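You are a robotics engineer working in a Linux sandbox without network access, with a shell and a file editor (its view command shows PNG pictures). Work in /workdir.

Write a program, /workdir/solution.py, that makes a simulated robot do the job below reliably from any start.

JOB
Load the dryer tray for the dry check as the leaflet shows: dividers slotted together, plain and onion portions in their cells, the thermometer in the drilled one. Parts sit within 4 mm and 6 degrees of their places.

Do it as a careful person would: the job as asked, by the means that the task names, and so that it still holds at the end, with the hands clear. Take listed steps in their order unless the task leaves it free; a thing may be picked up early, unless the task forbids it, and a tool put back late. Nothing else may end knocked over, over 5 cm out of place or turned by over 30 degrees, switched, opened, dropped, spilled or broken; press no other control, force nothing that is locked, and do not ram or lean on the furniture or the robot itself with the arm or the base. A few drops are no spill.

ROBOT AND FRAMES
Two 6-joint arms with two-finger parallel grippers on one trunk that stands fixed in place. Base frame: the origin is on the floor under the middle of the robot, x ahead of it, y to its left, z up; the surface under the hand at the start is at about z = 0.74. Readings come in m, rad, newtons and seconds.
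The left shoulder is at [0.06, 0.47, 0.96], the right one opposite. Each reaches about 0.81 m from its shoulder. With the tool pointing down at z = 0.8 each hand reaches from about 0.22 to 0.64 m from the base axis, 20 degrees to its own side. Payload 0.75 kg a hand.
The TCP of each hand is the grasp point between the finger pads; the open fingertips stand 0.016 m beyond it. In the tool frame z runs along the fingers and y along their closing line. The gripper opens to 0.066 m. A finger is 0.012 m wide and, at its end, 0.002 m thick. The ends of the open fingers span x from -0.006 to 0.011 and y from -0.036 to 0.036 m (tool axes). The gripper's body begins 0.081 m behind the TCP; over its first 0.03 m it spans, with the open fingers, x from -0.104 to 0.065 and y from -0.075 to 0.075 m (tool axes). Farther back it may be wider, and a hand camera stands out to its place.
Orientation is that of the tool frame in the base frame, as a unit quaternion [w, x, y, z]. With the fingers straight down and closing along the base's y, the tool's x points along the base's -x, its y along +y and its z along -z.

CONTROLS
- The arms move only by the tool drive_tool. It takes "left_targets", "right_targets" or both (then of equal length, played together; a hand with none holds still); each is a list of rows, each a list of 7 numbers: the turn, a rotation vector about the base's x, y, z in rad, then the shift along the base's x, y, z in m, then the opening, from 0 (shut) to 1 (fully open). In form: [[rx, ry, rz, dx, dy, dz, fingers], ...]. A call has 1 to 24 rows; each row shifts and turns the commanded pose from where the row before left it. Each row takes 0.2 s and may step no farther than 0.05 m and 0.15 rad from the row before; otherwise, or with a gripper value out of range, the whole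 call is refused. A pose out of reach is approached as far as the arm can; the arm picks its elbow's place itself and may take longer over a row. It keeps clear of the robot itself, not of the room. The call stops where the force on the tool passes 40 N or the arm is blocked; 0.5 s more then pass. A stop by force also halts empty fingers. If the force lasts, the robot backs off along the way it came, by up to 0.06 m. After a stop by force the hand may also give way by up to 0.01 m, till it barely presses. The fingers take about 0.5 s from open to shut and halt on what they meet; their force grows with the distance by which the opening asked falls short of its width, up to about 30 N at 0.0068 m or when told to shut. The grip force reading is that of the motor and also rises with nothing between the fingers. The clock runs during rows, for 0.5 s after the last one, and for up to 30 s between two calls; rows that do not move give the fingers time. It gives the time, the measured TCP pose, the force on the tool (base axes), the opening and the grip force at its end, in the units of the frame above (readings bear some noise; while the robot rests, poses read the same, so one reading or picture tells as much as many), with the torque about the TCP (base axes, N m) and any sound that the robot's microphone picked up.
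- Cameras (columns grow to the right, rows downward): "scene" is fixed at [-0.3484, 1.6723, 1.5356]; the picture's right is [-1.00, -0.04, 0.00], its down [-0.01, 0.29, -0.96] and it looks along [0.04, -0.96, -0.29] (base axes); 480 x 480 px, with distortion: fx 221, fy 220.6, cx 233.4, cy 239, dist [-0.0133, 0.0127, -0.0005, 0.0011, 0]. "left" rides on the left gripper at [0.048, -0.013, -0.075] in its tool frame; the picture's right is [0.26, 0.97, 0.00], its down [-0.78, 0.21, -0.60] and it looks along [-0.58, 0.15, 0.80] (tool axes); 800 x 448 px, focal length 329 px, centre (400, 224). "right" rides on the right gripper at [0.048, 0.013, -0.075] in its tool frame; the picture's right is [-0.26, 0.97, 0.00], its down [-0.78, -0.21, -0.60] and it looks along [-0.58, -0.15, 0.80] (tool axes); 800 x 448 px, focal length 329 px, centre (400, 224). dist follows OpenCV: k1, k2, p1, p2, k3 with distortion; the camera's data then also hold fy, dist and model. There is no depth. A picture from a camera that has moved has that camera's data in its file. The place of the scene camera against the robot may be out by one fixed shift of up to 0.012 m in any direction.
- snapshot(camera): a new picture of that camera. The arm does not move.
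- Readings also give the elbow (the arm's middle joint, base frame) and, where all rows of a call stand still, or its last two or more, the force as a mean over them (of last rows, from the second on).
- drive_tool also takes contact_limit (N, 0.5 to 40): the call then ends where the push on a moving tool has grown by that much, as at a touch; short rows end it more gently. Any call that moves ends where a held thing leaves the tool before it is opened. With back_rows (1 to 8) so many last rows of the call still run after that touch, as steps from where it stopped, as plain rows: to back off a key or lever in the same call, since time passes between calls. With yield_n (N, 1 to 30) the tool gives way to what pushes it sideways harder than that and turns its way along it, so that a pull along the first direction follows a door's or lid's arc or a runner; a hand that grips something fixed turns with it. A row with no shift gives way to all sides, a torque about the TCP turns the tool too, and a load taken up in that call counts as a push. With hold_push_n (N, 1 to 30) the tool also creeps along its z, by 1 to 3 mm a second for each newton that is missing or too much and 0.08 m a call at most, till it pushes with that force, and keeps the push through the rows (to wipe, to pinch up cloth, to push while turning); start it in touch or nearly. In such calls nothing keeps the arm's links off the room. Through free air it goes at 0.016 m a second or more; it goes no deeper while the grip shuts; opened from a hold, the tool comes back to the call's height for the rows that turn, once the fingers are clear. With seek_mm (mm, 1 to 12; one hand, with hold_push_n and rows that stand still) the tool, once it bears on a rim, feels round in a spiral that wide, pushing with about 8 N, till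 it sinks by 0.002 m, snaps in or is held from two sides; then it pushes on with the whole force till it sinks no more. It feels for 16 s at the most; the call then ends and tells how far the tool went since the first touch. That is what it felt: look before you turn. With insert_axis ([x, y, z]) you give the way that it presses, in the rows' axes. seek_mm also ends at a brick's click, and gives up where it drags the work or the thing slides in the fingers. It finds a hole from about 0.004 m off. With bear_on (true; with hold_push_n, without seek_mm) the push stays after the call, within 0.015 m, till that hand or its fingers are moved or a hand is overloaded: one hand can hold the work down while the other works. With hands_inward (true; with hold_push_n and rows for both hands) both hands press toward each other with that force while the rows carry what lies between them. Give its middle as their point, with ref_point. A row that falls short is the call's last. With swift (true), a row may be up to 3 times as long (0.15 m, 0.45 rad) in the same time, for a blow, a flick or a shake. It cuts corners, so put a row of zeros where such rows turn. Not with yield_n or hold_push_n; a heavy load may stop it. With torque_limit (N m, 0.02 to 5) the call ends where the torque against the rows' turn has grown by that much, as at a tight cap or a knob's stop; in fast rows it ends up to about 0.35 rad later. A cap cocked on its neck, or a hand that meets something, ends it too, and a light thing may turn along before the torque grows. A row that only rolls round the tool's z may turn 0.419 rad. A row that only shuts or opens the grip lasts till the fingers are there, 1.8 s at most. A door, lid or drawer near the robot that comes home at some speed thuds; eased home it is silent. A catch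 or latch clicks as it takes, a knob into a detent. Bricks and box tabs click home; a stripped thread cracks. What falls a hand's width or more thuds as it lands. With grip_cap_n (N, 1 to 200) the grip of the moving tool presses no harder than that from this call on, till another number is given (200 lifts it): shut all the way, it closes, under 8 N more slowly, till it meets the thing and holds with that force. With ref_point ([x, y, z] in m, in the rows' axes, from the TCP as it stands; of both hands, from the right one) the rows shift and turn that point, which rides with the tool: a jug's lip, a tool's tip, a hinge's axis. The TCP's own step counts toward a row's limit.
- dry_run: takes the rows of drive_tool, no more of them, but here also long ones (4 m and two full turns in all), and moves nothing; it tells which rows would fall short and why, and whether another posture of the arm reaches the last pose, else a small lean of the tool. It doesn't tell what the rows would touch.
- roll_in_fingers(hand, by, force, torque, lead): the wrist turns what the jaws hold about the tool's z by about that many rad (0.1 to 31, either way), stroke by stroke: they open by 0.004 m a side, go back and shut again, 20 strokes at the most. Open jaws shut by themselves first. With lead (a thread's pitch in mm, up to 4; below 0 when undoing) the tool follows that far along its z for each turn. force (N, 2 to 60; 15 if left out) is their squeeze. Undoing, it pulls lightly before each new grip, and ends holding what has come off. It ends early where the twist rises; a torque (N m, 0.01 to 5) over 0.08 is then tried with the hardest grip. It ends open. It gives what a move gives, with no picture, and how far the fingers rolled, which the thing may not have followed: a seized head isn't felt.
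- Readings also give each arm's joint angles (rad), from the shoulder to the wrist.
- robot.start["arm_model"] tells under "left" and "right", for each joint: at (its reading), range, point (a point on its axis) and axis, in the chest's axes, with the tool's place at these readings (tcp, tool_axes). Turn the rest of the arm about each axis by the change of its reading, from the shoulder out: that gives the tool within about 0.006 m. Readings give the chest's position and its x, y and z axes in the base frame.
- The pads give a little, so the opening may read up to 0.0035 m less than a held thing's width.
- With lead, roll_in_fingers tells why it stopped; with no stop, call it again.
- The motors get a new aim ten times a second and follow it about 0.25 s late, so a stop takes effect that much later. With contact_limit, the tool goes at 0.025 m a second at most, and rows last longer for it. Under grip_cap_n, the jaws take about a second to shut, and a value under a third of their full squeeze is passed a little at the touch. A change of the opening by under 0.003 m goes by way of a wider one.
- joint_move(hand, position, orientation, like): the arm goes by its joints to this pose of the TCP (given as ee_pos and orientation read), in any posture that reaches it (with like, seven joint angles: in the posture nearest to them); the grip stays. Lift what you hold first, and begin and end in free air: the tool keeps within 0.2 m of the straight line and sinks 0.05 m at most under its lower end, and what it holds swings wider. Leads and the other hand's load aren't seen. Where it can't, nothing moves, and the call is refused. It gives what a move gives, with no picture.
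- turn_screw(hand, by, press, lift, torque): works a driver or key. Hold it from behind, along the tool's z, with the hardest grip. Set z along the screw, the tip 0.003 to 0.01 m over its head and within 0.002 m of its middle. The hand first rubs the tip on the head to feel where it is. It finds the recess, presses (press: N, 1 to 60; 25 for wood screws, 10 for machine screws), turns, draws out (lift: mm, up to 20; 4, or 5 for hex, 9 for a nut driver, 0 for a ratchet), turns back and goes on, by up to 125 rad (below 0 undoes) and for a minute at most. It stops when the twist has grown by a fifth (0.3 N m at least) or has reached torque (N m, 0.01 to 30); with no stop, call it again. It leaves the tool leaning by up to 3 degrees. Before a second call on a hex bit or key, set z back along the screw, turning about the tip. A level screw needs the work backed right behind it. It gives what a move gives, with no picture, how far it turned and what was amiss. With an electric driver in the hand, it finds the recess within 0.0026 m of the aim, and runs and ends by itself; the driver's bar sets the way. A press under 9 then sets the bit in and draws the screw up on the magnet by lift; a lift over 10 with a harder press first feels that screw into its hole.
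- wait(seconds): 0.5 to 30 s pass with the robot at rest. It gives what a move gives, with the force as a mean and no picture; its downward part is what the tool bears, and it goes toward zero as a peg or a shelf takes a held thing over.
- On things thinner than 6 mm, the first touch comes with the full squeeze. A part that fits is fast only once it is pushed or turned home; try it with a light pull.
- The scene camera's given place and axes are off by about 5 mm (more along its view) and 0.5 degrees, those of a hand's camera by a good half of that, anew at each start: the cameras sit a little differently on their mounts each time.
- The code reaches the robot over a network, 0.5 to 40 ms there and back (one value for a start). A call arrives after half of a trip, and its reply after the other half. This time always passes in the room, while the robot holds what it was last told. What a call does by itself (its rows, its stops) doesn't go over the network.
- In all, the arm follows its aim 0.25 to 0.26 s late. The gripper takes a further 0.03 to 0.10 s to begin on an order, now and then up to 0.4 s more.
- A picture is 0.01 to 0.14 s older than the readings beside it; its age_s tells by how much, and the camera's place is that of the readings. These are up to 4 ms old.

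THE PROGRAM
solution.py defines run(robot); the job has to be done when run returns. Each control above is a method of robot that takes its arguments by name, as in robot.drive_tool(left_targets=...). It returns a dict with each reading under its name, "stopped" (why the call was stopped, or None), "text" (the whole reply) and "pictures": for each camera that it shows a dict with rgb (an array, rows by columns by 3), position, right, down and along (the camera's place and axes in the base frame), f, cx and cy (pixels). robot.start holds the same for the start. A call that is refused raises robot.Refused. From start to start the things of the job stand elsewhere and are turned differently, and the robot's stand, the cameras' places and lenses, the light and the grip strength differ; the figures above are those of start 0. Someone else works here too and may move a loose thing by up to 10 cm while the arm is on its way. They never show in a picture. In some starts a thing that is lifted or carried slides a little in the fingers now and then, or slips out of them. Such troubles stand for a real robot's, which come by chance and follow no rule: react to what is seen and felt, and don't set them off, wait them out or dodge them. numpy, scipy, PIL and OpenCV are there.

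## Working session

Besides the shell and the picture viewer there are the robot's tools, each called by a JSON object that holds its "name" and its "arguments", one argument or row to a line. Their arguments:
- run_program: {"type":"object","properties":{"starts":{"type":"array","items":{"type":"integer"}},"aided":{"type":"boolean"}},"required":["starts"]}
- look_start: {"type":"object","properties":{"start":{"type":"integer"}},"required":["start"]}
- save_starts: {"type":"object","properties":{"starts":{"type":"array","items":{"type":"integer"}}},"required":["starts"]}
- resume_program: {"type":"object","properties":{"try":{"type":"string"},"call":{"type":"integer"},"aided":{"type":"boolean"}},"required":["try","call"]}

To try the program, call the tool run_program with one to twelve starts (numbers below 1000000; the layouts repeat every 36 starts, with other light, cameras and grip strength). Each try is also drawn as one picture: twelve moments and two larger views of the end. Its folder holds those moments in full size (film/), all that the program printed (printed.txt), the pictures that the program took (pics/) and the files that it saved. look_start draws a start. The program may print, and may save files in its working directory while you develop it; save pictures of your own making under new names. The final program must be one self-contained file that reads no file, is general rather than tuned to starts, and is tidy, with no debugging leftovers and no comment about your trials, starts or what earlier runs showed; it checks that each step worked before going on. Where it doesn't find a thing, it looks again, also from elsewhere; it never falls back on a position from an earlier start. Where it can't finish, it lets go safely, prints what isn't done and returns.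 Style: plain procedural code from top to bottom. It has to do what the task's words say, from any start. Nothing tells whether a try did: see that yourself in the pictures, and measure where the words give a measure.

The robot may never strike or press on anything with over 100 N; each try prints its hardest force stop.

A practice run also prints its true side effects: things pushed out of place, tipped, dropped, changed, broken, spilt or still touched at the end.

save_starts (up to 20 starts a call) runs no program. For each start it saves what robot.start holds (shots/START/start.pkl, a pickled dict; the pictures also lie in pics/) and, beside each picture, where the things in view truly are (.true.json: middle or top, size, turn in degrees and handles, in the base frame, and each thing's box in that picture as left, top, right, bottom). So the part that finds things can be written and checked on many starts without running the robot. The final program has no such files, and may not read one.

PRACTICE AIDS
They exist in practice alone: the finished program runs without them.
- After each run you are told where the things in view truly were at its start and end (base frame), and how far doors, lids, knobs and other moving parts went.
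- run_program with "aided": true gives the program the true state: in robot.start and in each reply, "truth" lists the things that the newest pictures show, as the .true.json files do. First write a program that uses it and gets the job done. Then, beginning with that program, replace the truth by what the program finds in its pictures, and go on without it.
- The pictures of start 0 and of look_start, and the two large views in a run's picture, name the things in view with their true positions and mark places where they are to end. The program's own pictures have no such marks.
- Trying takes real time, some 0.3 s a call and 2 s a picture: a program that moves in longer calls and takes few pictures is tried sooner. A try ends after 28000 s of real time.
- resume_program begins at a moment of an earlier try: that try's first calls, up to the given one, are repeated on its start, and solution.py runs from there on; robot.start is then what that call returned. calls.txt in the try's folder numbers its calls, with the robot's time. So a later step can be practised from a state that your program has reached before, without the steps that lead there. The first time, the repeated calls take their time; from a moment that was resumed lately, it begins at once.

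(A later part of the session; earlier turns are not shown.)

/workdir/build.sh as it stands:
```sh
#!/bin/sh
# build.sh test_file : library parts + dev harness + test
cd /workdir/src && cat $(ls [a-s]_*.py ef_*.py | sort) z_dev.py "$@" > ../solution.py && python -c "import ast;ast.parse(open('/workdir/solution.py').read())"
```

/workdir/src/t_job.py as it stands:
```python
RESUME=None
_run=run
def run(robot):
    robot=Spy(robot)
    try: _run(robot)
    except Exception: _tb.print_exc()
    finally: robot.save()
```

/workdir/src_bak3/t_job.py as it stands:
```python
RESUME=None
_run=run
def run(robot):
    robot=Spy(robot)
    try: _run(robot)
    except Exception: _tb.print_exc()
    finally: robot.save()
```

```bash
cd /workdir && cat src/g_look.py src/h_handle.py
```

```text
# ------------------------------------------------------------------ keeping track of things

SURVEY = [(0.30, 0.33, 0.98, 0, -5), (0.36, 0.54, 0.98, 0, -5), (0.55, 0.54, 0.96, 0, 0), (0.54, 0.33, 0.96, 0, 0),
          (0.52, 0.40, 0.93, -100, -10), (0.45, 0.24, 0.87, -85, 20), (0.37, 0.15, 0.85, -15, 25),
          (0.47, 0.16, 0.92, 0, -10), (0.40, 0.14, 0.88, 85, -15), (0.42, 0.30, 0.94, 50, 10)]
SLID = np.array([0.003, 0.003, 1e-4, 1e-4, 1e-4, 0.008])
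KNOWN = np.array([0.0003, 0.0003, 1e-4, 1e-4, 1e-4, 0.001])
RELEASED = np.array([0.001, 0.001, 1e-4, 1e-4, 1e-4, 0.02])
STILL = np.array([0.003, 0.003, 1e-4, 1e-4, 1e-4, 0.04])
PLACED = np.array([0.005, 0.005, 0.003, 0.05, 0.05, 0.06])
FALLEN = np.array([0.02, 0.02, 0.012, 0.25, 0.25, 0.2])
HELD = np.array([0.004, 0.0006, 0.003, 0.012, 0.06, 0.012])


def parking(arm):
    return flat(0.3, 0.52 * arm.side, 0.95, 0) @ about(1, np.pi)


def park_others(w, busy, arch=0.04):
    """Take the hands that are not busy to their own sides, one after the other."""
    for hand, arm in w.arms.items():
        if hand not in busy and np.linalg.norm(miss_of(w, {hand: parking(arm)})) > 0.05:
            travel(w, {hand: parking(arm)}, arch)


def go_to(w, goals):
    """Take empty, open hands to these poses, once any other hand is out of the way."""
    for arm in w.arms.values():
        arm.fingers = 1.0
    park_others(w, goals)
    travel(w, goals)


def survey(w, again):
    """Pictures of the whole table from both hands; each time again from somewhat other places."""
    views, chance = [], np.random.default_rng(again)
    for spot in SURVEY:
        x, y, z, yaw, lean = spot + min(again, 1) * chance.uniform((-0.04, 0, 0, -20, -6), (0, 0.04, 0.03, 20, 6))
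        travel(w, {hand: flat(x, y * arm.side, z, np.radians(yaw) * arm.side) @ about(1, np.pi - np.radians(lean))
                   for hand, arm in w.arms.items()}, 0.04 * (not views))
        views += [look(w, hand, SURVEYING) for hand in HANDS]
    return views


def look_around(w, target, tilt=0.5, distance=0.22):
    """Three pictures of a spot from different sides, by the hand on its side."""
    arm = w.arms["left" if target[1] > 0 else "right"]
    views, outward = [], np.arctan2(*(target - arm.base[:3, 3])[1::-1])
    for swing in (-1.1, 0, 1.1):
        _, tool = viewpoint(w, arm, target, outward + swing, tilt, distance)
        if tool is not None:
            go_to(w, {arm.name: tool})
            views.append(look(w, arm.name))
    return views


def sort_portion(thing, views):
    """Tell onion from plain by its yellower brown and its pale flakes, and the drilled one by its dark middle."""
    middle = place_of(thing.pose, (0, 0, 0.011))
    top = np.stack(np.meshgrid(np.arange(-36, 37), np.arange(-20, 21), [11]), axis=-1).reshape(-1, 3) / 1000
    for view in best_views(views, middle, 1):
        pixels = pixels_of(view.arm, camera_in(view), place_of(thing.pose, top))[0].reshape(41, 73, 2)
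        free = sample(clear_of_fingers(view), pixels) > 250
        red, green, blue = np.moveaxis((sample(view.rgb, pixels) + 4) * view.arm.gains, 2, 0)
        if free.mean() > 0.5 and free[15:26, 31:42].all() and sight_quality(view, middle) > thing.sighting:
            flakes = np.percentile(np.log(green / cv2.medianBlur(np.uint8(np.clip(green, 1, 255)), 13))[free], 97)
            yellow = np.median(np.log(green**2 / red / blue)[free])
            hole = cv2.blur(green, (5, 5))[17:24, 33:40].min() / np.median(green[8:33, 24:49])
            thing.sort = "drilled" if hole < 0.5 else "onion" if flakes + 2 * yellow > 0.34 else "plain"
            thing.sighting = sight_quality(view, middle)
            thing.features = flakes + 2 * yellow, hole  # dev


def refit(w, views, thing, doubt, doubts=(0.008, 0.005, 0.003, 0.0015, 0.001)):
    """Update a thing from the pictures; the tray and its contents count as one piece.

    That piece is trusted to stay under a portion. Dividers shove it about, the cross ones the long one on its own.
    """
    contents = [other for other in w.things if other.in_tray and other is not thing and other.name in COUNTS]
    if thing.name == "thermometer":
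        match_again(w, views, thing, doubt)
    elif thing is w.tray:
        fit(w, views, [(thing, doubt)], contents, doubts)
    elif not over_tray(w, *where(w, thing)[:2, 3]):
        fit(w, views, [(thing, doubt)], doubts=doubts)
    else:
        fit(w, views, [(thing, doubt), (w.tray, KNOWN if thing.name == "portion" else SLID)], contents, doubts,
            unseen=w.tray if thing.name == "cross" and contents else None)
        matched = [(other.seen - 0.25) * other.shown for other in contents or [w.tray]]
        if sum(matched) < -10:
            w.subject = w.tray
            raise Trouble("the tray is not where it was")


def locate(w, views, thing):
    """Update a thing that lies flat or, if that matches the pictures clearly better, aslant on others."""
    thing.in_tray = False
    expected = thing.pose
    refit(w, views, thing, PLACED if len(views) < 3 else FALLEN, (0.012, 0.008, 0.005, 0.003, 0.0015, 0.001))
    aslant, matched = thing.pose, thing.seen
    note(w, "aslant", thing, step_between(expected, thing.pose), matched)
    thing.pose = resting(w, thing.name, *expected[:2, 3], yaw_of(expected))
    refit(w, views, thing, LYING)
    note(w, "level", thing, step_between(expected, thing.pose), thing.seen)
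    rise = place_of(aslant, CORNERS * thing.kind.size)[:, 2].max() - thing.pose[2, 3] - thing.kind.size[2] / 2
    if matched > thing.seen + 0.1 and rise > 0.003:
        thing.pose, thing.seen = aslant, matched
    thing.in_tray = over_tray(w, *thing.pose[:2, 3])


def find_thermometer(w, spots):
    """Look closely at these spots till one shows the thermometer lying there. Returns it, if found."""
    for spot in spots:
        views = look_around(w, spot, 0.6, 0.17)
        if len(views) > 1:
            on_tray = over_tray(w, *spot[:2])
            masks = [clear_of_fingers(view) if on_tray else clear_of_known(w, view) for view in views]
            score, share, pose = match_lying(w, views, masks, spot, 0.018)
            note(w, "spot", views, spot, pose)
            if score > (0.27 if on_tray else 0.18):
                w.things.append(new_thing("thermometer", pose))
                return w.things[-1]
    return None


def seek_thermometer(w):
    """Find the thermometer anew: where it was last, then round there, then all over the table."""
    last, thing = the(w, "thermometer"), None
    if last:
        forget(w, last)
        spot = np.r_[last.pose[:2, 3], BOARD_TOP + 0.008]
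        thing = find_thermometer(w, [spot]) or find_thermometer(w, odd_spots(w, look_around(w, spot, distance=0.26), 2))
    if thing is None:
        w.surveys += 1
        thing = find_thermometer(w, odd_spots(w, survey(w, w.surveys), 4))
    if thing is None:
        raise Trouble("cannot find the thermometer")
    return thing


def missing(w):
    counts = {name: count - sum(thing.name == name for thing in w.things) for name, count in COUNTS.items()}
    return {name: count for name, count in counts.items() if count > 0}


def forget(w, thing):
    w.things = [other for other in w.things if other is not thing]


def borne_out(thing):
    return thing.seen > 0.45 and thing.ends_seen > 0.45


def take_stock(w, views):
    """Update all that the pictures show well: forget what they belie, and find what is missing."""
    known = [thing for thing in w.things if thing.name in COUNTS]
    well_shown = [max(sight_quality(view, thing.pose[:3, 3]) for view in views) > 4 for thing in known]
    fit(w, views, [(w.tray, SLID)] + [(thing, STILL) for thing, well in zip(known, well_shown) if well],
        [thing for thing, well in zip(known, well_shown) if not well], (0.006, 0.004, 0.0025, 0.0015, 0.001))
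    for thing in [thing for thing, well in zip(known, well_shown) if well and thing.shown > 60 and not borne_out(thing)]:
        confirm(w, views, thing)
    for name, count in missing(w).items():
        for thing in find_all(w, views, name, count + 4):
            if name in missing(w):
                w.things.append(thing)
                confirm(w, views, thing)
    for thing in w.things:
        if thing.name == "portion" and not thing.handled:
            sort_portion(thing, views)


def confirm(w, views, thing):
    """Find a thing near where it is thought to be, or forget it."""
    locate(w, views, thing)
    note(w, "found", thing)
    thing.inspected = False
    if not borne_out(thing) or thing.shown < 90:
        forget(w, thing)


def find_again(w, lost=None):
    """Look for what is missing: first round where a lost thing was, then all over the table."""
    if lost:
        views = look_around(w, np.r_[lost.pose[:2, 3], BOARD_TOP], distance=0.26)
        confirm(w, views, lost)
        take_stock(w, views)
    for _ in range(2):
        if missing(w):
            w.surveys += 1
            take_stock(w, survey(w, w.surveys))
    if missing(w):
        raise Trouble("cannot find every " + " and ".join(missing(w)))


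# ------------------------------------------------------------------ picking and placing

ROUGHLY, AFLOAT = 0.006, 0.0025
WIDTHS = {"portion": (0.05, 0.0615), "cross": (0.0008, 0.006), "long": (0.0008, 0.006), "tray": (0.002, 0.012),
          "stem": (0.0006, 0.005), "dial": (0.026, 0.032), "side": (-0.004, 0.004)}
ENTRIES = {"long": ENTRY, "cross": 0.013, "portion": ENTRY, "thermometer": 0.021}
TRIES = ((0, 0), (0, 0.0022), (0, -0.0022), (0.002, 0), (-0.002, 0))


def holds(w, plan):
    low, high = WIDTHS[plan.part]
    return all(low <= w.arms[hand].width <= high for hand in plan.grips)


def check_grip(w, plan):
    if not holds(w, plan):
        raise Trouble(f"the {plan.thing.name} is not in the fingers")


def squared(grip, planned):
    """A tool's pose in a thing's frame, once the fingers have centred the thing and turned it square."""
    closing = planned[:3, 1]
    return nudged(grip, np.r_[closing * (closing @ (planned - grip)[:3, 3]), np.cross(grip[:3, 1], closing)])


def tools_for(plan, pose):
    """The poses of the hands that put the thing at this pose."""
    return {hand: pose @ grip for hand, grip in plan.grips.items()}


def take_hold(w, plan):
    """Look at the thing from close by, then close the fingers on it."""
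    thing, hands = plan.thing, list(plan.grips)
    goals = tools_for(plan, thing.pose @ plan.askew)
    go_to(w, {hand: drawn_back(tool, HOVER) for hand, tool in goals.items()})
    line(w, {hand: drawn_back(tool, CLOSE) for hand, tool in goals.items()}, 0.012, rest=2)
    views, expected, sort = [look(w, hand) for hand in hands], thing.pose, thing.sort
    refit(w, views, thing, KNOWN if thing.in_tray and thing.inspected else SLID if len(hands) > 1 else STILL)
    note(w, "before", thing, step_between(expected, thing.pose))
    if thing.seen < (0.15 if thing.name == "thermometer" else 0.35) or thing.ends_seen < 0.3:
        raise Trouble(f"the {thing.name} is not where it was")
    if thing.name == "portion" and not thing.handled:
        sort_portion(thing, views)
        if thing.sort != sort:
            raise Trouble(f"the portion is {thing.sort}, not {sort}")
    for hand in hands:
        w.arms[hand].fingers = OPENINGS[plan.part] / FULL_OPENING
    goals = tools_for(plan, thing.pose @ plan.askew)
    settle(w, raised(goals, ENTRY), 0.0012)
    line(w, goals, 0.008, touching=True)
    note(w, "down", thing, miss_of(w, goals))
    if 0.003 < np.linalg.norm(miss_of(w, goals)) < 0.009:
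        for hand in hands:
            w.arms[hand].play = np.clip(w.arms[hand].play, -1, 1)
        line(w, goals, 0.008, touching=True)
        note(w, "down again", thing, miss_of(w, goals))
    if np.linalg.norm(miss_of(w, goals)) > 0.006:
        raise Trouble(f"the fingers are held up on their way to the {thing.name}")
    set_fingers(w, hands, 0)
    note(w, "shut", thing, miss_of(w, goals))
    thing.handled, thing.inspected, thing.tolerance, w.finished = thing.handled + 1, False, ROUGHLY, False
    check_grip(w, plan)
    thing.pose = thing.pose @ plan.askew
    plan.grips = {hand: squared(inverse(thing.pose) @ tool_pose(w.arms[hand]), grip) for hand, grip in plan.grips.items()}


def let_go(w, plan):
    """Open the fingers and draw them back. Returns pictures of the thing from there."""
    thing, hands = plan.thing, list(plan.grips)
    thing.pose, thing.hand = where(w, thing), None
    set_fingers(w, hands, OPENINGS[plan.part])
    tools = {hand: tool_pose(w.arms[hand]) for hand in hands}
    line(w, raised(tools, ENTRY + 0.004), 0.013, rest=0)
    for hand in hands:
        w.arms[hand].fingers = 1.0
    line(w, {hand: drawn_back(tool, HOVER) for hand, tool in tools.items()}, 0.02, rest=3)
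    return [look(w, hand) for hand in hands]


def watchers_for(w, hand, target):
    """Bring the other hand's camera to where it sees the target from its own side. Returns that hand, if any."""
    other = w.arms[HANDS[hand == "left"]]
    _, tool = viewpoint(w, other, target, -other.side * np.pi / 2, 1.0, 0.22,
                        hand_boxes(tool_pose(w.arms[hand]), w.arms[hand].width))
    if tool is None:
        return []
    travel(w, {other.name: tool})
    return [other.name]


def see_held(w, plan, watchers, base=None):
    """Find how the thing sits in the fingers, as against what it is going onto; it may have slid or swung in them."""
    check_grip(w, plan)
    thing, held, doubt = plan.thing, plan.thing.pose, HELD
    views = [look(w, hand) for hand in plan.grips] + [look(w, hand, WATCHING) for hand in watchers]
    if base and base.sort == "drilled":
        views, doubt = [view for view in views if centre_on_hole(view, base)], HELD * (1, 3, 1, 1, 1, 1)
        note(w, "hole", [(view.arm.name, mm(view.slack[:2])) for view in views])
        if not views:
            raise Trouble("the hole is not where it was")
    if thing.name in TWO_HANDED:
        refit(w, views, thing, KNOWN)
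        note(w, "held", thing, step_between(held, thing.pose))
        return
    for along, swing in itertools.product((0, -0.012, 0.012), (0, -0.2, 0.2)):
        thing.pose = shift(along, 0, PINCH) @ about(1, swing) @ shift(z=-PINCH) @ held
        refit(w, views, thing, doubt)
        note(w, "held", thing, step_between(held, thing.pose))
        if thing.seen > (0.2 if thing.name == "thermometer" else 0.55) and thing.ends_seen > 0.5:
            plan.grips = {thing.hand: inverse(thing.pose)}
            return
    thing.pose = held
    raise Trouble(f"the {thing.name} sits badly in the fingers")


def set_down(w, plan, base, place):
    """Lower the held thing to a place in the base thing's frame, or just beside, till it sits.
    Returns any hand that watches."""
    thing, watchers = plan.thing, []
    line(w, tools_for(plan, lifted(base.pose @ place)), 0.025, rest=0)
    line(w, tools_for(plan, shift(z=0.03) @ base.pose @ place), 0.012, rest=2)
    if base.sort in ("long", "drilled"):
        watchers = watchers_for(w, thing.hand, where(w, thing)[:3, 3] - (0, 0, 0.03 * (base.sort == "drilled")))
    for aside in TRIES:
        see_held(w, plan, watchers, base)
        goals = tools_for(plan, shift(*aside) @ base.pose @ place)
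        if thing.name == "cross":
            line(w, raised(goals, ENTRY), 0.008)
        settle(w, raised(goals, ENTRIES[thing.name]))
        note(w, "entry", thing, miss_of(w, raised(goals, ENTRIES[thing.name])))
        line(w, goals, 0.006, touching=True)
        miss = miss_of(w, goals)
        note(w, "lower", thing, miss)
        if miss[2] > -0.005:
            goals = tools_for(plan, base.pose @ place)
            if thing.name != "thermometer" and np.abs(miss_of(w, goals)[:2]).max() > 0.0012:
                settle(w, raised(goals, AFLOAT - min(miss[2], 0)), 0.0011)
                note(w, "lower again", thing, miss_of(w, goals))
            return watchers
        line(w, raised(goals, 0.032), 0.012, rest=2)
    raise Trouble(f"the {thing.name} does not go down into its place")


def back_off(w, hand):
    """Open a hand in the air and draw it back along its fingers."""
    set_fingers(w, [hand], w.arms[hand].width + 0.016)
    line(w, {hand: tool_pose(w.arms[hand]) @ shift(z=-0.03)}, 0.012, rest=0)
    w.arms[hand].fingers = 1.0
    line(w, {hand: tool_pose(w.arms[hand]) @ shift(0.014, 0, -0.04)}, 0.02, rest=3)


def hand_over(w, plan, onward):
    """Pass the thermometer from the left hand, which holds its stem, to the right hand, which takes its dial."""
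    thing, left, right = plan.thing, w.arms["left"], w.arms["right"]
    offer, take = plan_meeting(w, plan.grips["left"], onward.grips["right"])
    grip = plan.grips["left"] @ inverse(offer) @ take
    line(w, {"left": lifted(tool_pose(left), MEETING_HEIGHT)}, 0.025, rest=0)
    travel(w, {"left": offer}, arch=0)
    travel(w, {"right": where(w, thing) @ grip @ shift(0.014, 0, -HOVER)}, arch=0.02)
    try:
        see_held(w, plan, ["right"])
        goal = where(w, thing) @ grip
        right.fingers = OPENINGS["dial"] / FULL_OPENING
        line(w, {"right": goal @ shift(z=-0.025)}, 0.012)
        settle(w, {"right": goal}, 0.0013, axes=3)
        note(w, "meet", thing, miss_of(w, {"right": goal}))
        set_fingers(w, ["right"], 0)
        note(w, "shut", thing, miss_of(w, {"right": goal}))
        check_grip(w, onward)
    except Trouble:
        back_off(w, "right")
        raise
    taken = onward.grips["right"] @ inverse(grip) @ squared(inverse(where(w, thing)) @ tool_pose(right), grip)
    thing.pose, thing.hand = inverse(taken), "right"
    plan.part, plan.grips, plan.end = "dial", {"right": taken}, onward.end
    back_off(w, "left")
    see_held(w, plan, ["left"])
    park_others(w, ["right"], arch=0)
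    travel(w, {"right": lifted(plan.end @ taken, MEETING_HEIGHT)}, arch=0)


def put_back(w, plan, origin):
    """Return a held thing to where it lay. A thermometer that has changed hands is set down before the tray."""
    held = where(w, plan.thing)
    line(w, tools_for(plan, lifted(held, max(held[2, 3], CARRY_HEIGHT))), 0.016)
    if plan.thing.name == "thermometer":
        if plan.end[2, 2] - origin[2, 2] > 0.3:
            origin = frame(plan.end[:3, :3], (w.tray.pose[0, 3] - 0.18, -0.05, BOARD_TOP + STEM_END + 0.002))
        travel(w, tools_for(plan, lifted(origin, MEETING_HEIGHT)), arch=0)
    for pose in (lifted(origin), origin):
        line(w, tools_for(plan, pose), 0.016, touching=True)


def carry(w, plan, base, onward=None):
    """Pick a thing up and set it down at the end of the plan, or of an onward plan for the other hand.
    That end rides with the base thing."""
    thing, hand = plan.thing, next(iter(plan.grips))
    place = inverse(base.pose) @ (onward or plan).end
    take_hold(w, plan)
    origin = thing.pose
    thing.pose, thing.hand, thing.in_tray = inverse(plan.grips[hand]), hand, False
    try:
        line(w, tools_for(plan, lifted(origin)), 0.016, rest=0)
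        check_grip(w, plan)
        if onward:
            hand_over(w, plan, onward)
        watchers = set_down(w, plan, base, place)
    except Trouble:
        park_others(w, plan.grips, arch=0)
        if holds(w, plan):
            put_back(w, plan, origin)
        raise
    views = let_go(w, plan) + [look(w, hand, WATCHING) for hand in watchers]
    park_others(w, plan.grips)
    if thing.name == "portion":
        thing.pose = resting(w, thing.name, *thing.pose[:2, 3], yaw_of(thing.pose))
        refit(w, views, thing, RELEASED, (0.004, 0.002, 0.001))
    if thing.name in ("long", "cross") or thing.name == "portion" and not borne_out(thing):
        locate(w, views, thing)
    thing.in_tray = over_tray(w, *thing.pose[:2, 3])
    note(w, "placed", thing, step_between(base.pose @ place, thing.pose))
    if thing.name != "thermometer" and thing.seen < 0.4:
        raise Trouble(f"the {thing.name} is not where it was put")


def slide(w, plan):
    """Shift the tray on the board, or a thing by a little in the tray, by as much as the plan says."""
    thing, change = plan.thing, inverse(plan.thing.pose) @ plan.end
    take_hold(w, plan)
    end = thing.pose @ change
    goals = raised(tools_for(plan, end), AFLOAT * (thing is not w.tray))
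    settle(w, goals, touching=thing is w.tray)
    note(w, "slid", thing, miss_of(w, goals))
    move_to(w, thing, shift(*-miss_of(w, goals)[:2]) @ end)
    refit(w, let_go(w, plan), thing, LYING if thing is w.tray else KNOWN, (0.012, 0.008, 0.004, 0.002, 0.001))
    note(w, "slid to", thing, step_between(end, thing.pose))
    if thing.seen < 0.3:
        raise Trouble(f"the {thing.name} is not where it was put")


def push_round(w, plan):
    """Turn a portion where it lies with the tips of the shut fingers, and find it again."""
    thing = plan.thing
    take_hold(w, plan)
    for share in (1, 0.85):
        line(w, tools_for(plan, shift(*share * plan.stroke) @ thing.pose), 0.006)
    thing.pose = resting(w, thing.name, *plan.end[:2, 3], yaw_of(plan.end))
    let_go(w, plan)
    find_again(w, thing)


def withdraw(w):
    """Let go of everything and raise the hands."""
    for thing in w.things:
        thing.pose, thing.hand = where(w, thing), None
    for hand, arm in w.arms.items():
        tool = tool_pose(arm)
        if arm.fingers < 1 or tool[2, 3] < CARRY_HEIGHT:
            set_fingers(w, [hand], arm.width + 0.016)
            line(w, {hand: shift(z=max(CARRY_HEIGHT + 0.01 - tool[2, 3], 0.02)) @ tool}, 0.016)
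            set_fingers(w, [hand], FULL_OPENING)
```

```bash
cd /workdir && ./build.sh t_job.py && cat nt.sh && wc solution.py
```

```text
#!/bin/sh
# compact notes
grep -v -E "checkpoint|aslant|level|^[0-9]+ (down|entry|shut|things)" runs/$1*/notes.txt | sed -e 's/ 0\.0/ 0/g; s/ -0\.0/ 0/g; s/est-true/e/; s/seen //; s/| true/|/' | cut -c1-140
  2068  12784 105597 solution.py
```

{"name": "run_program", "arguments": {
  "starts": [37,53,30,14],
  "aided": true
}}

```text
start 37: the program ran to its end; ended at 950 s after 566 calls; force stops 0; side effects: none; picture: runs/028_start37/film.png
truly, at the start (base frame, m): dryer tray middle [0.579, 0.02, 0.758], turned -90.0 degrees; long divider middle [0.431, 0.02, 0.756], turned -90.0 degrees; cross divider middle [0.348, 0.135, 0.756], turned -90.0 degrees; cross divider middle [0.348, -0.095, 0.756], turned -90.0 degrees; cross divider middle [0.388, 0.135, 0.756], turned -90.0 degrees; cross divider middle [0.388, -0.095, 0.756], turned -90.0 degrees; plain beef portion middle [0.331, 0.331, 0.759], turned -86.0 degrees; plain beef portion middle [0.406, 0.425, 0.759], turned -3.0 degrees; plain beef portion middle [0.449, 0.54, 0.751], turned -1.0 degrees; plain beef portion middle [0.565, 0.509, 0.755], turned -69.0 degrees; onion beef portion middle [0.386, -0.295, 0.759], turned 3.0 degrees; onion beef portion middle [0.345, -0.452, 0.756], turned -74.0 degrees; onion beef portion middle [0.448, -0.507, 0.751], turned -105.0 degrees; onion beef portion middle [0.507, -0.36, 0.759], turned 99.0 degrees; onion beef portion middle [0.626, -0.295, 0.759], turned 3.0 degrees; drilled onion portion middle [0.623, -0.424, 0.759], turned -178.0 degrees
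truly, at the end (base frame, m): dryer tray middle [0.579, 0.019, 0.758], turned -90.0 degrees; long divider middle [0.581, 0.019, 0.759], turned -90.0 degrees; plain beef portion middle [0.534, 0.216, 0.762], turned -90.0 degrees; plain beef portion middle [0.627, 0.216, 0.762], turned -90.0 degrees; plain beef portion middle [0.626, 0.119, 0.762], turned -91.0 degrees; onion beef portion middle [0.532, -0.079, 0.762], turned -90.0 degrees; onion beef portion middle [0.628, -0.177, 0.762], turned -91.0 degrees; onion beef portion middle [0.627, -0.079, 0.762], turned -90.0 degrees; onion beef portion middle [0.627, 0.02, 0.762], turned 89.0 degrees; drilled onion portion middle [0.532, -0.177, 0.762], turned -90.0 degrees; thermometer stand middle [0.636, 0.38, 0.758], turned -90.0 degrees
The tray is loaded.
calls 566 pictures 172 real s 916 cpu 181

start 53: the program ran to its end; ended at 1118 s after 672 calls; force stops 0; side effects: none; picture: runs/028_start53/film.png
truly, at the start (base frame, m): dryer tray middle [0.528, 0.027, 0.758], turned -90.0 degrees; long divider middle [0.38, 0.027, 0.756], turned -90.0 degrees; cross divider middle [0.298, 0.143, 0.756], turned -90.0 degrees; cross divider middle [0.297, -0.087, 0.756], turned -90.0 degrees; cross divider middle [0.338, 0.142, 0.756], turned -90.0 degrees; cross divider middle [0.337, -0.088, 0.756], turned -90.0 degrees; plain beef portion middle [0.462, 0.41, 0.759], turned -74.0 degrees; plain beef portion middle [0.357, 0.432, 0.759], turned -3.0 degrees; plain beef portion middle [0.672, 0.38, 0.756], turned -6.0 degrees; plain beef portion middle [0.444, 0.544, 0.751], turned -35.0 degrees; onion beef portion middle [0.334, -0.288, 0.759], turned 3.0 degrees; onion beef portion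 middle [0.548, -0.492, 0.751], turned 63.0 degrees; onion beef portion middle [0.454, -0.288, 0.759], turned -5.0 degrees; onion beef portion middle [0.541, -0.374, 0.759], turned -9.0 degrees; onion beef portion middle [0.39, -0.378, 0.759], turned -20.0 degrees; drilled onion portion middle [0.399, -0.482, 0.751], turned -175.0 degrees
truly, at the end (base frame, m): dryer tray middle [0.529, 0.027, 0.758], turned -90.0 degrees; long divider middle [0.528, 0.027, 0.759], turned -91.0 degrees; plain beef portion middle [0.486, 0.224, 0.762], turned 90.0 degrees; plain beef portion middle [0.577, 0.126, 0.762], turned -90.0 degrees; plain beef portion middle [0.578, 0.224, 0.762], turned -89.0 degrees; onion beef portion middle [0.576, -0.169, 0.762], turned -92.0 degrees; onion beef portion middle [0.575, -0.072, 0.762], turned 90.0 degrees; onion beef portion middle [0.481, 0.025, 0.762], turned 89.0 degrees; onion beef portion middle [0.481, -0.07, 0.762], turned -91.0 degrees; drilled onion portion middle [0.481, -0.171, 0.762], turned -91.0 degrees; thermometer stand middle [0.587, 0.387, 0.758], turned -90.0 degrees
Trouble: the cross is not where it was
The tray is loaded.
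calls 672 pictures 218 real s 1114 cpu 260

start 30: the program ran to its end; ended at 2605 s after 1375 calls; force stops 0; side effects: none; picture: runs/028_start30/film.png
truly, at the start (base frame, m): dryer tray middle [0.529, 0.02, 0.758], turned -90.0 degrees; long divider middle [0.381, 0.02, 0.756], turned -90.0 degrees; cross divider middle [0.298, 0.135, 0.756], turned -90.0 degrees; cross divider middle [0.338, 0.135, 0.756], turned -90.0 degrees; cross divider middle [0.336, -0.084, 0.756], turned -89.0 degrees; plain beef portion middle [0.306, 0.332, 0.759], turned -174.0 degrees; plain beef portion middle [0.313, 0.476, 0.758], turned -11.0 degrees; plain beef portion middle [0.481, 0.335, 0.759], turned -2.0 degrees; plain beef portion middle [0.45, 0.444, 0.759], turned 159.0 degrees; onion beef portion middle [0.381, -0.495, 0.751], turned 90.0 degrees; onion beef portion middle [0.336, -0.385, 0.759], turned -4.0 degrees; onion beef portion middle [0.456, -0.295, 0.759], turned -5.0 degrees; onion beef portion middle [0.456, -0.385, 0.759], turned 2.0 degrees; onion beef portion middle [0.576, -0.295, 0.759], turned 3.0 degrees; drilled onion portion middle [0.579, -0.415, 0.759], turned 131.0 degrees; button thermometer middle [0.674, 0.321, 0.749], turned 78.0 degrees
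truly, at the end (base frame, m): dryer tray middle [0.444, 0.019, 0.758], turned -90.0 degrees; long divider middle [0.445, 0.019, 0.759], turned -90.0 degrees; plain beef portion middle [0.491, 0.215, 0.762], turned -89.0 degrees; plain beef portion middle [0.4, 0.216, 0.762], turned -89.0 degrees; plain beef portion middle [0.492, 0.118, 0.762], turned 90.0 degrees; plain beef portion middle [0.398, 0.118, 0.762], turned 90.0 degrees; onion beef portion middle [0.399, -0.079, 0.762], turned 90.0 degrees; onion beef portion middle [0.492, -0.177, 0.762], turned -90.0 degrees; onion beef portion middle [0.399, 0.019, 0.762], turned 90.0 degrees; onion beef portion middle [0.493, -0.079, 0.762], turned 90.0 degrees; onion beef portion middle [0.492, 0.019, 0.762], turned 90.0 degrees; drilled onion portion middle [0.399, -0.178, 0.762], turned 90.0 degrees; thermometer stand middle [0.586, 0.38, 0.758], turned -90.0 degrees
Trouble: the portion is not where it was
Trouble: cannot find every cross
Trouble: cannot find every cross
Trouble: cannot find every cross
Trouble: cannot find every cross
Trouble: cannot find every cross
Trouble: cannot find every cross
Trouble: cannot find every cross
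Trouble: cannot find every cross
Trouble: cannot find every cross
Trouble: cannot find every cross
Trouble: cannot find every cross
Trouble: cannot find every cross
Trouble: cannot find every cross
Trouble: cannot find every cross
Trouble: cannot find every cross
Not done: 1 cross divider(s) not in place; 2 plain portion(s) not in place; the tray not back in its place; the thermometer not seen standing in its hole.
calls 1375 pictures 728 real s 3059 cpu 1291

start 14: the program ran to its end; ended at 3611 s after 2316 calls; force stops 0; side effects: none; picture: runs/028_start14/film.png
truly, at the start (base frame, m): dryer tray middle [0.629, 0.12, 0.758], turned -90.0 degrees; long divider middle [0.481, 0.12, 0.756], turned -90.0 degrees; cross divider middle [0.355, 0.142, 0.748], turned -90.0 degrees; cross divider middle [0.398, 0.005, 0.756], turned -90.0 degrees; cross divider middle [0.438, 0.235, 0.756], turned -90.0 degrees; cross divider middle [0.438, 0.005, 0.756], turned -90.0 degrees; plain beef portion middle [0.456, 0.436, 0.759], turned 3.0 degrees; plain beef portion middle [0.409, 0.572, 0.759], turned -94.0 degrees; plain beef portion middle [0.581, 0.435, 0.759], turned -2.0 degrees; plain beef portion middle [0.595, 0.539, 0.759], turned 57.0 degrees; onion beef portion middle [0.436, -0.195, 0.759], turned 3.0 degrees; onion beef portion middle [0.425, -0.319, 0.759], turned 10.0 degrees; onion beef portion middle [0.556, -0.195, 0.759], turned -5.0 degrees; onion beef portion middle [0.628, -0.415, 0.751], turned 4.0 degrees; onion beef portion middle [0.676, -0.195, 0.759], turned 3.0 degrees; drilled onion portion middle [0.689, -0.308, 0.759], turned 134.0 degrees
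truly, at the end (base frame, m): dryer tray middle [0.548, 0.12, 0.758], turned -91.0 degrees; long divider middle [0.55, 0.123, 0.759], turned -90.0 degrees; cross divider middle [0.551, 0.27, 0.759], turned 0.0 degrees; cross divider middle [0.549, -0.024, 0.759], turned -180.0 degrees; cross divider middle [0.549, 0.171, 0.759], turned 0.0 degrees; cross divider middle [0.549, 0.073, 0.759], turned -1.0 degrees; plain beef portion middle [0.597, 0.317, 0.762], turned -91.0 degrees; plain beef portion middle [0.504, 0.317, 0.762], turned 90.0 degrees; plain beef portion middle [0.503, 0.22, 0.762], turned 89.0 degrees; plain beef portion middle [0.596, 0.219, 0.762], turned -91.0 degrees; onion beef portion middle [0.436, -0.195, 0.759], turned 3.0 degrees; onion beef portion middle [0.425, -0.319, 0.759], turned 10.0 degrees; onion beef portion middle [0.556, -0.195, 0.759], turned -5.0 degrees; onion beef portion middle [0.628, -0.415, 0.751], turned 4.0 degrees; onion beef portion middle [0.676, -0.195, 0.759], turned 3.0 degrees; drilled onion portion middle [0.689, -0.308, 0.759], turned 134.0 degrees
Not done: 5 onion portion(s) not in place; 1 drilled portion(s) not in place; the tray not back in its place; the thermometer not seen standing in its hole.
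calls 2316 pictures 449 real s 3200 cpu 829
```

View /workdir/runs/028_start37/film.png

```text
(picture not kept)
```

```bash
cd /workdir && ./nt.sh 028_start37 | tail -45
```

```text
   cross 49.2 0 off 0 2.2 -0.2 y0.0 0.52/0.82 ok 
   cross 147.6 0 off -0.2 1.7 -0.3 y-0.4 0.73/0.81 ok 
   plain -196.8 -46.8 off -0.1 1.8 -0.5 y-0.3 0.84/0.90 ok 
   plain -98.4 -46.8 off 0.8 2.4 -0.5 y-0.5 0.83/0.92 ok 
   onion 196.8 46.8 off -0.1 1.8 -0.5 y-0.8 0.94/0.98 ok true 0 -0.2 0.5
   plain -98.4 46.8 off -1.5 0.2 -0.5 y-1.5 0.96/0.97 ok true -0.8 0.9 0.5
   onion 0 -46.8 off -0.2 0.8 -0.4 y0.3 0.91/0.86 ok true -0.8 -0.2 0.5
   plain -196.8 46.8 off 0.5 0.8 -0.5 y-0.2 0.97/0.99 ok true 0.6 2.6 0.5
   onion 98.4 46.8 off 0.4 1.2 -0.5 y-0.1 0.93/0.95 ok true 0.4 0.5 0.5
   drilled 196.8 -46.8 off 0 -0.2 -0.5 y0.2 0.93/0.97 ok true -0.6 -2.6 0.5
   onion 0 46.8 off -0.3 1.3 -0.5 y-0.6 0.92/0.95 ok true -0.2 1.2 0.5
   onion 98.4 -46.8 off -0.2 -0.2 -0.4 y-0.0 0.91/0.98 ok true -1.2 -1.9 0.5
451 before tray -0.4 0.5 0 0 0 0.1 0.92/0.86 n101 | 435 22 758 y-89 t0 e 6.2 3.1 1.0 y0.0
459 slid tray 1.7 1.3 -0.5 
464 slid to tray -0.8 -0.7 0 0 0 0.3 0.71/0.84 n125 | 578 20 758 y-90 t0 e 6.1 3.3 0.8 y0.8
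468 before tray 0 0 0 0 0 0.1 0.80/0.87 n105 | 578 20 758 y-90 t0 e 6.1 3.3 0.8 y0.9
476 slid tray -0.1 0.5 0 
481 slid to tray 0.4 -0.2 0 0 0 0.1 0.72/0.88 n122 | 579 19 758 y-90 t0 e 6.7 4.1 0.8 y0.6
489 spot 634.4 334.3 756.0 -> 634.3 333.7 753.5 tilt 180 0.45/0.46 0.18/0.25 0.37/0.47
489 offer 021765453046168906 0
492 before thermo 0.6 -0.6 0 0 0 0 0.52 at 635.0 333.1 753.5 tilt 179.9
503 held thermo 3.5 -0.2 0.2 -0.2 -1.2 0 0.37 at 406.6 6.0 986.1 tilt 107.1
506 meet thermometer -0.3 -0.4 0.8 
512 held thermo 0.3 0.2 2.3 0.5 1.5 -0.3 0.54 at 403.6 7.6 986.0 tilt 108.0
520 hole [('right', '-0.8 1.2'), ('left', '-0.1 -0.6')] 
520 held thermo -1.0 0.4 2.0 -0.1 -1.6 0.1 0.45 at 542.7 -172.9 822.5 tilt 1.5 ([0.534, -0.176, 0.806], 1)
522 lower thermometer -0.5 0.7 0.1 
528 placed thermo 0.5 -0.7 -0.1 0.1 0 -0.2
558 inspect tray-home 0.6 -0.6 0.2 0 0 0 0.62
   long 0 0 off 0.2 2.8 -0.3 y-0.3 0.82/0.94 ok true 0 2.0 0.5
   cross -147.6 0 off 0.7 2.4 -0.2 y-0.4 0.74/0.84 ok 
   cross -49.2 0 off 0.3 2.9 -0.1 y0.1 0.57/0.88 ok 
   cross 49.2 0 off 0 2.2 -0.2 y0.0 0.40/0.79 ok 
   cross 147.6 0 off -0.4 1.9 -0.2 y-0.2 0.73/0.92 ok 
   plain -196.8 -46.8 off 0.1 1.8 -0.5 y-0.3 0.97/0.97 ok true -0.2 1.8 0.5
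   plain -98.4 -46.8 off 1.0 2.6 -0.5 y-0.2 0.96/0.91 ok 
   onion 196.8 46.8 off -0.3 2.0 -0.5 y-0.7 0.93/0.97 ok true -0.8 2.2 0.5
   plain -98.4 46.8 off -1.1 0.2 -0.5 y-1.0 0.95/0.96 ok true -1.6 0.2 0.5
   onion 0 -46.8 off -0.2 0.8 -0.4 y0.3 0.92/0.94 ok true -1.0 0.8 0.5
   plain -196.8 46.8 off 0.5 1.2 -0.5 y-0.5 0.96/0.98 ok true -0.2 1.2 0.5
   onion 98.4 46.8 off 1.5 1.4 -0.5 y-0.7 0.93/0.85 ok true -0.4 1.2 0.5
   drilled 196.8 -46.8 off -0.1 0.1 -0.5 y0.0 0.94/0.99 ok true -0.8 -0.2 0.5
   onion 0 46.8 off -0.3 1.3 -0.5 y-0.6 0.88/0.93 ok true -1.0 1.2 0.5
   onion 98.4 -46.8 off -0.3 0.1 -0.4 y-0.2 0.95/0.97 ok true -0.4 -0.2 0.5
565 found thermo 1.4 -2.2 1.6 2.9 0.4 -0.4 0.43 at 542.2 -176.7 793.6 tilt 2.9
```

```bash
cd /workdir && ./nt.sh 028_start30 | grep -n -E "" | sed -n '1,400p' | grep -v -E "held|lower|before|placed|== plan" | head -120
```

```text
1:37 spot 666.0 314.0 756.0 -> 660.1 324.0 756.0 tilt 67 0.20/0.20 0.32/0.44 0.22/0.29 ([0.674, 0.321, 0.749], 66)
29:198 inspect tray-home 1.2 0.1 0.1 0 0 -0.2 0.45
30:   long 0 0 off 1.0 0 -0.3 y0.1 0.82/0.95 ok true 1.0 1.0 0.5
31:   cross 49.2 0 off 1.7 0.1 -0.2 y0.4 0.63/0.93 ok true 1.8 1.0 0.5
32:   cross -147.6 0 off 0.6 0.2 -0.3 y0.4 0.89/0.94 ok 
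33:   cross -49.2 0 off 2.0 -0.7 -0.4 y0.2 0.83/0.90 ok true 1.2 1.0 0.5
34:   cross 147.6 0 off 0.7 -0.2 -0.2 y0.3 0.83/0.95 ok 
61:295 slid tray -1.2 0.9 -4.0 
62:300 slid to tray 2.2 0.1 0 0 0 0.2 0.45/0.90 n136 | 444 19 758 y-90 t0 e -2.1 -1.3 0.9 y-0.2
75:344 TROUBLE the portion is not where it was 
76:353 found portion  00/0.02 n262 onion 0.89 1.02 q11 | 349 58 1 y93 t0 e 55.6 -49.3 -0.9 y-1.1
77:353 found portion  0.96/0.99 n212 portion 00 00 q0 | 349 58 1 y93 t0 e 0.8 -2.4 -0.9 y-0.4
99:461 found cross  0.42/0.87 n228 | 49 1 1 y-89 t0 e 0.2 0 -1.1 y-0.2
100:461 found cross  0.16/0.24 n300
101:461 found cross  0.19/0.19 n346
102:461 found cross  02/0.18 n375
103:461 found cross  02/0.18 n366
104:461 found cross  08/0.25 n390
105:461 inspect tray-home -84.9 0 0.3 0 0 0.4 0.91
106:   long 0 0 off 0.9 1.8 -0.2 y-0.2 0.73/0.97 ok true 0 1.0 0.5
107:   cross -147.6 0 off 0.8 2.3 -0.3 y0.1 0.80/0.91 ok 
108:   cross -49.2 0 off 1.4 1.1 -0.3 y0.1 0.66/0.92 ok true 1.2 1.0 0.5
109:   cross 147.6 0 off 0.9 0.6 -0.2 y0.3 0.71/0.94 ok 
110:   onion 98.4 -46.8 off -0.4 0.8 -0.3 y0.2 0.94/0.95 ok 
111:   plain -196.8 -46.8 off -0.3 4.4 -0.4 y-0.1 0.89/0.91 BAD true -0.2 2.8 0.5
112:   plain -196.8 46.8 off 1.4 1.5 -0.4 y0.3 0.98/0.99 ok true 0.8 0.2 0.5
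113:   drilled 196.8 -46.8 off 0.8 0.2 -0.4 y-0.3 0.95/0.97 ok true 0.2 1.8 0.5
114:   onion 0 46.8 off 1.3 1.4 -0.4 y0.5 0.94/0.95 ok true 0 1.2 0.5
115:   plain -98.4 -46.8 off -1.3 2.1 -0.4 y-0.6 0.88/0.99 ok true -0.6 0.8 0.5
116:   plain -98.4 46.8 off -0.3 2.1 -0.4 y-0.9 0.97/0.97 ok true -0.6 1.2 0.5
117:   onion 196.8 46.8 off -0.5 0.5 -0.4 y-0.3 0.97/0.99 ok true -0.8 1.2 0.5
118:   onion 0 -46.8 off -0.6 1.8 -0.4 y0.0 0.94/0.83 ok true 0 1.8 0.5
119:   onion 98.4 46.8 off -0.1 1.8 -0.4 y0.3 0.96/0.97 ok true -0.4 2.2 0.5
120:492 found cross  03/0.29 n132
121:492 found cross  03/0.28 n139
122:492 found cross  05/0.29 n148
123:492 found cross  0.19/0.26 n167
124:492 found cross  01/0.17 n188
125:523 TROUBLE cannot find every cross 
126:553 found cross  03/0.23 n153
127:553 found cross  03/0.22 n148
128:553 found cross  01/0.21 n268
129:553 found cross  0.12/0.20 n316
130:553 found cross  0.13/0.16 n339
131:583 found cross  04/0.24 n207
132:583 found cross  0.13/0.11 n158
133:583 found cross  0.15/0.18 n331
134:583 found cross  02/0.15 n423
135:583 found cross  0.15/0.16 n489
136:583 TROUBLE cannot find every cross 
137:614 found cross  02/0.16 n92
138:614 found cross  0.20/0.24 n105
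139:614 found cross  02/0.12 n147
140:614 found cross  01/0.08 n166
141:614 found cross  00/0.05 n205
142:644 TROUBLE cannot find every cross 
143:674 found cross  05/0.27 n232
144:674 found cross  0.17/0.23 n264
145:674 found cross  04/0.26 n259
146:674 found cross  03/0.24 n292
147:674 found cross  07/0.02 n392
148:704 found cross  08/0.56 n122
149:704 found cross  0.20/0.43 n184
150:704 found cross  05/0.33 n270
151:704 found cross  04/0.25 n299
152:704 TROUBLE cannot find every cross 
153:735 found cross  05/0.31 n123
154:735 found cross  02/0.17 n190
155:735 found cross  0.16/0.17 n226
156:735 found cross  0.16/0.17 n231
157:735 found cross  0.14/0.16 n373
158:765 TROUBLE cannot find every cross 
159:795 found cross  06/0.07 n279
160:795 found cross  0.10/0.18 n292
161:795 found cross  07/0.15 n277
162:795 found cross  03/0.23 n330
163:795 found cross  03/0.17 n348
164:825 found cross  06/0.22 n194
165:825 found cross  06/0.21 n195
166:825 found cross  0.14/0.09 n242
167:825 found cross  01/0.12 n255
168:825 found cross  04/0.16 n363
169:825 TROUBLE cannot find every cross 
170:856 found cross  02/0.10 n167
171:856 found cross  03/0.11 n175
172:856 found cross  02/0.08 n193
173:856 found cross  0.20/0.14 n220
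174:856 found cross  02/0.12 n223
175:886 found cross  0.12/0.62 n43
176:886 found cross  09/0.71 n53
177:886 found cross  03/0.25 n127
178:886 found cross  01/0.10 n211
179:886 TROUBLE cannot find every cross 
180:916 found cross  00/0.08 n203
181:916 found cross  01/0.14 n275
182:916 found cross  01/0.18 n241
183:916 found cross  02/0.20 n318
184:916 found cross  07/0.18 n372
185:946 found cross  02/0.14 n260
186:946 found cross  01/0.16 n286
187:946 found cross  02/0.17 n352
188:946 found cross  01/0.14 n391
189:946 found cross  03/0.23 n418
190:946 TROUBLE cannot find every cross 
191:977 found cross  04/0.21 n120
192:977 found cross  02/0.24 n138
193:977 found cross  01/0.18 n272
194:977 found cross  02/0.15 n276
195:977 found cross  09/0.16 n370
196:1008 found cross  04/0.23 n160
197:1008 found cross  01/0.08 n218
198:1008 found cross  01/0.14 n219
199:1008 found cross  01/0.13 n311
200:1008 found cross  03/0.20 n284
201:1008 TROUBLE cannot find every cross 
202:1038 found cross  06/0.36 n180
203:1038 found cross  04/0.35 n224
204:1038 found cross  05/0.38 n258
205:1038 found cross  03/0.23 n316
206:1038 found cross  03/0.16 n408
```

```bash
cd /workdir && ./nt.sh 028_start14 | grep -E "== plan|TROUBLE|placed|slid to|inspect|by turns" | head -70
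```

```text
38 == plan long none gap 005 wanted 0.187
58 placed long 0.6 0.4 -0.1 0 0 0.4 0.79/0.87 n187 | 0 -61 1 y0 t0 e -0.4 1.6 -0.6 y0.4
58 == plan long none gap 060 wanted 0.187
76 slid to tray 1.3 -0.4 0 0 0 -0.2 0.70/0.50 n144 | 570 121 758 y-90 t0 e -1.9 3.5 0.6 y0.2
76 == plan long left lean-5 off190 yaw-89 right lean-30 off-215 yaw-89 cost 2.4 from 508.7 124.6 759.0 gap 001 wanted 0.128
110 placed long 1.7 -0.5 -0.1 0 0 0 0.78/0.97 n248 | 0 2 1 y0 t0 e 0.5 -0.3 -0.6 y0.0
110 == plan cross left lean20 off17 yaw0 cost 1.4 from 437.3 7.8 756.0 gap 002 wanted 0.130
132 placed cross -1.9 -0.6 0 0 0 0 0.78/0.90 n216 | 50 2 1 y90 t0 e 0.3 -2.2 -0.7 y0.0
132 == plan cross left lean5 off17 yaw0 cost 0.5 from 435.6 237.8 756.0 gap 004 wanted 0.130
158 placed cross -1.1 -1.2 -0.2 0 0 -0.2 0.86/0.95 n229 | -49 3 1 y90 t0 e 1.5 -2.5 -0.9 y-0.2
158 == plan cross right lean35 off-30 yaw0 cost 3.2 from 397.0 7.5 756.0 gap 014 wanted 0.130
181 placed cross -1.1 -1.4 -0.1 0 0 0.1 0.78/0.88 n189 | 146 2 1 y-90 t0 e 3.5 -1.4 -0.8 y0.1
181 == plan cross left lean0 off17 yaw0 cost 7.7 from 354.0 143.8 747.9 gap 016 wanted 0.131
208 placed cross -1.3 -0.6 -0.2 0 0 -0.1 0.88/0.89 n203 | -148 1 1 y90 t0 e 1.5 -0.7 -0.9 y-0.1
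238 inspect tray-home -58.3 0.4 0.3 0 0 -0.1 0.80
238 == plan long left lean-5 off190 yaw-89 right lean-30 off-215 yaw-89 cost 3.3 from 571.2 125.6 759.1 gap 013 wanted 0.129
258 slid to long 1.2 -0.5 0 0 0 -0.3 0.81/0.94 n216 | 1 0 1 y0 t0 e -0.4 -0.1 -0.5 y-0.0
288 inspect tray-home -57.2 0.4 0.3 0 0 -0.3 0.81
288 == plan cross right lean-35 off-30 yaw-179 cost 3.1 from 567.1 -26.1 759.4 gap 015 wanted 0.130
301 slid to cross 1.1 -0.1 0 0 0 0.3 0.88/0.62 n129 | 145 2 1 y-90 t0 e 2.4 -2.7 -0.5 y0.0
332 inspect tray-home -57.4 0.4 0.3 0 0 -0.3 0.83
332 == plan plain left lean20 off-8 yaw-89 cost 1.1 from 591.2 543.2 759.1 gap 015 wanted 0.130
355 placed portion -0.8 0.1 -0.4 0 0 -0.8 0.93/0.97 n75 | -99 46 4 y-1 t0 e 0.5 0 -0.9 y0.2
355 == plan plain left lean5 off0 yaw90 cost 0 from 577.3 438.8 759.0 gap 016 wanted 0.130
382 placed portion 0.6 1.0 -0.4 0 0 0.2 0.78/0.93 n76 | -100 -46 4 y179 t0 e 0.6 -0.2 -0.9 y1.2
382 == plan plain left lean10 off0 yaw-89 cost 0 from 451.8 438.2 758.9 gap 015 wanted 0.129
403 placed portion -0.7 -0.3 -0.4 0 0 -0.1 0.88/0.79 n77 | -197 47 4 y0 t0 e 0.5 -0.9 -0.9 y-0.1
403 == plan plain left lean10 off0 yaw-89 cost 0 from 404.4 574.2 758.6 gap 016 wanted 0.130
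425 placed portion 0.6 -1.0 -0.4 0 0 -0.1 0.94/0.96 n76 | -196 -45 4 y180 t0 e 0.2 -1.2 -0.9 y-0.1
425 == plan onion none gap 016 wanted 0.130
442 placed thermo 0.8 0.1 1.1 -0.2 -0.2 0
442 == plan onion none gap 024 wanted 0.130
459 slid to tray 0.9 -0.4 0 0 0 -0.4 0.83/0.92 n140 | 548 120 758 y-91 t0 e -2.0 4.7 1.0 y0.7
459 == plan onion none gap 002 wanted 0.106
484 placed thermo -0.5 0.4 2.2 -0.1 0 0
484 == plan onion none gap 003 wanted 0.106
502 placed thermo -0.5 0.1 1.5 0 0 -0.1
502 == plan onion none gap 003 wanted 0.106
518 placed thermo 0.1 -0.6 1.7 -0.2 -0.1 0.1
518 == plan onion none gap 002 wanted 0.106
536 placed thermo -0.6 0.5 2.0 0.1 -0.1 0.1
536 == plan onion none gap 003 wanted 0.106
552 placed thermo 1.0 -0.1 1.7 -0.2 -0.1 -0.1
552 == plan onion none gap 001 wanted 0.106
569 placed thermo -0.5 -0.5 1.5 -0.2 0.3 0.2
569 == plan onion none gap 003 wanted 0.106
585 placed thermo -0.2 0.3 1.3 -0.2 -0.1 -0.1
585 == plan onion none gap 003 wanted 0.106
602 placed thermo -0.3 -0.4 1.9 0 -0.1 0
602 == plan onion none gap 003 wanted 0.106
618 placed thermo -0.1 -0.1 1.7 -0.3 0.2 0.3
618 == plan onion none gap 003 wanted 0.106
635 placed thermo 0.5 0 2.2 -0.4 -0.1 0.3
635 == plan onion none gap 002 wanted 0.106
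652 placed thermo -1.2 0.5 2.2 0 0.4 0.4
652 == plan onion none gap 004 wanted 0.106
672 placed thermo 0.1 0.1 2.7 0 -0.5 0.2
672 == plan onion none gap 003 wanted 0.106
690 placed thermo -1.4 -0.9 2.5 -0.2 -0.1 -0.3
690 == plan onion none gap 004 wanted 0.106
706 placed thermo -0.3 -0.4 1.8 -0.1 -0.1 0.3
706 == plan onion none gap 003 wanted 0.106
722 placed thermo -1.6 -0.3 0.8 0 0.2 0.2
722 == plan onion none gap 005 wanted 0.106
739 placed thermo -0.4 0.2 1.7 0.1 0.1 0.1
739 == plan onion none gap 004 wanted 0.106
756 placed thermo 0.1 0.2 1.7 0 0.1 0.1
756 == plan onion none gap 003 wanted 0.106
773 placed thermo -0.4 0.7 0.6 0.1 -0.1 -0.2
773 == plan onion none gap 004 wanted 0.106
```

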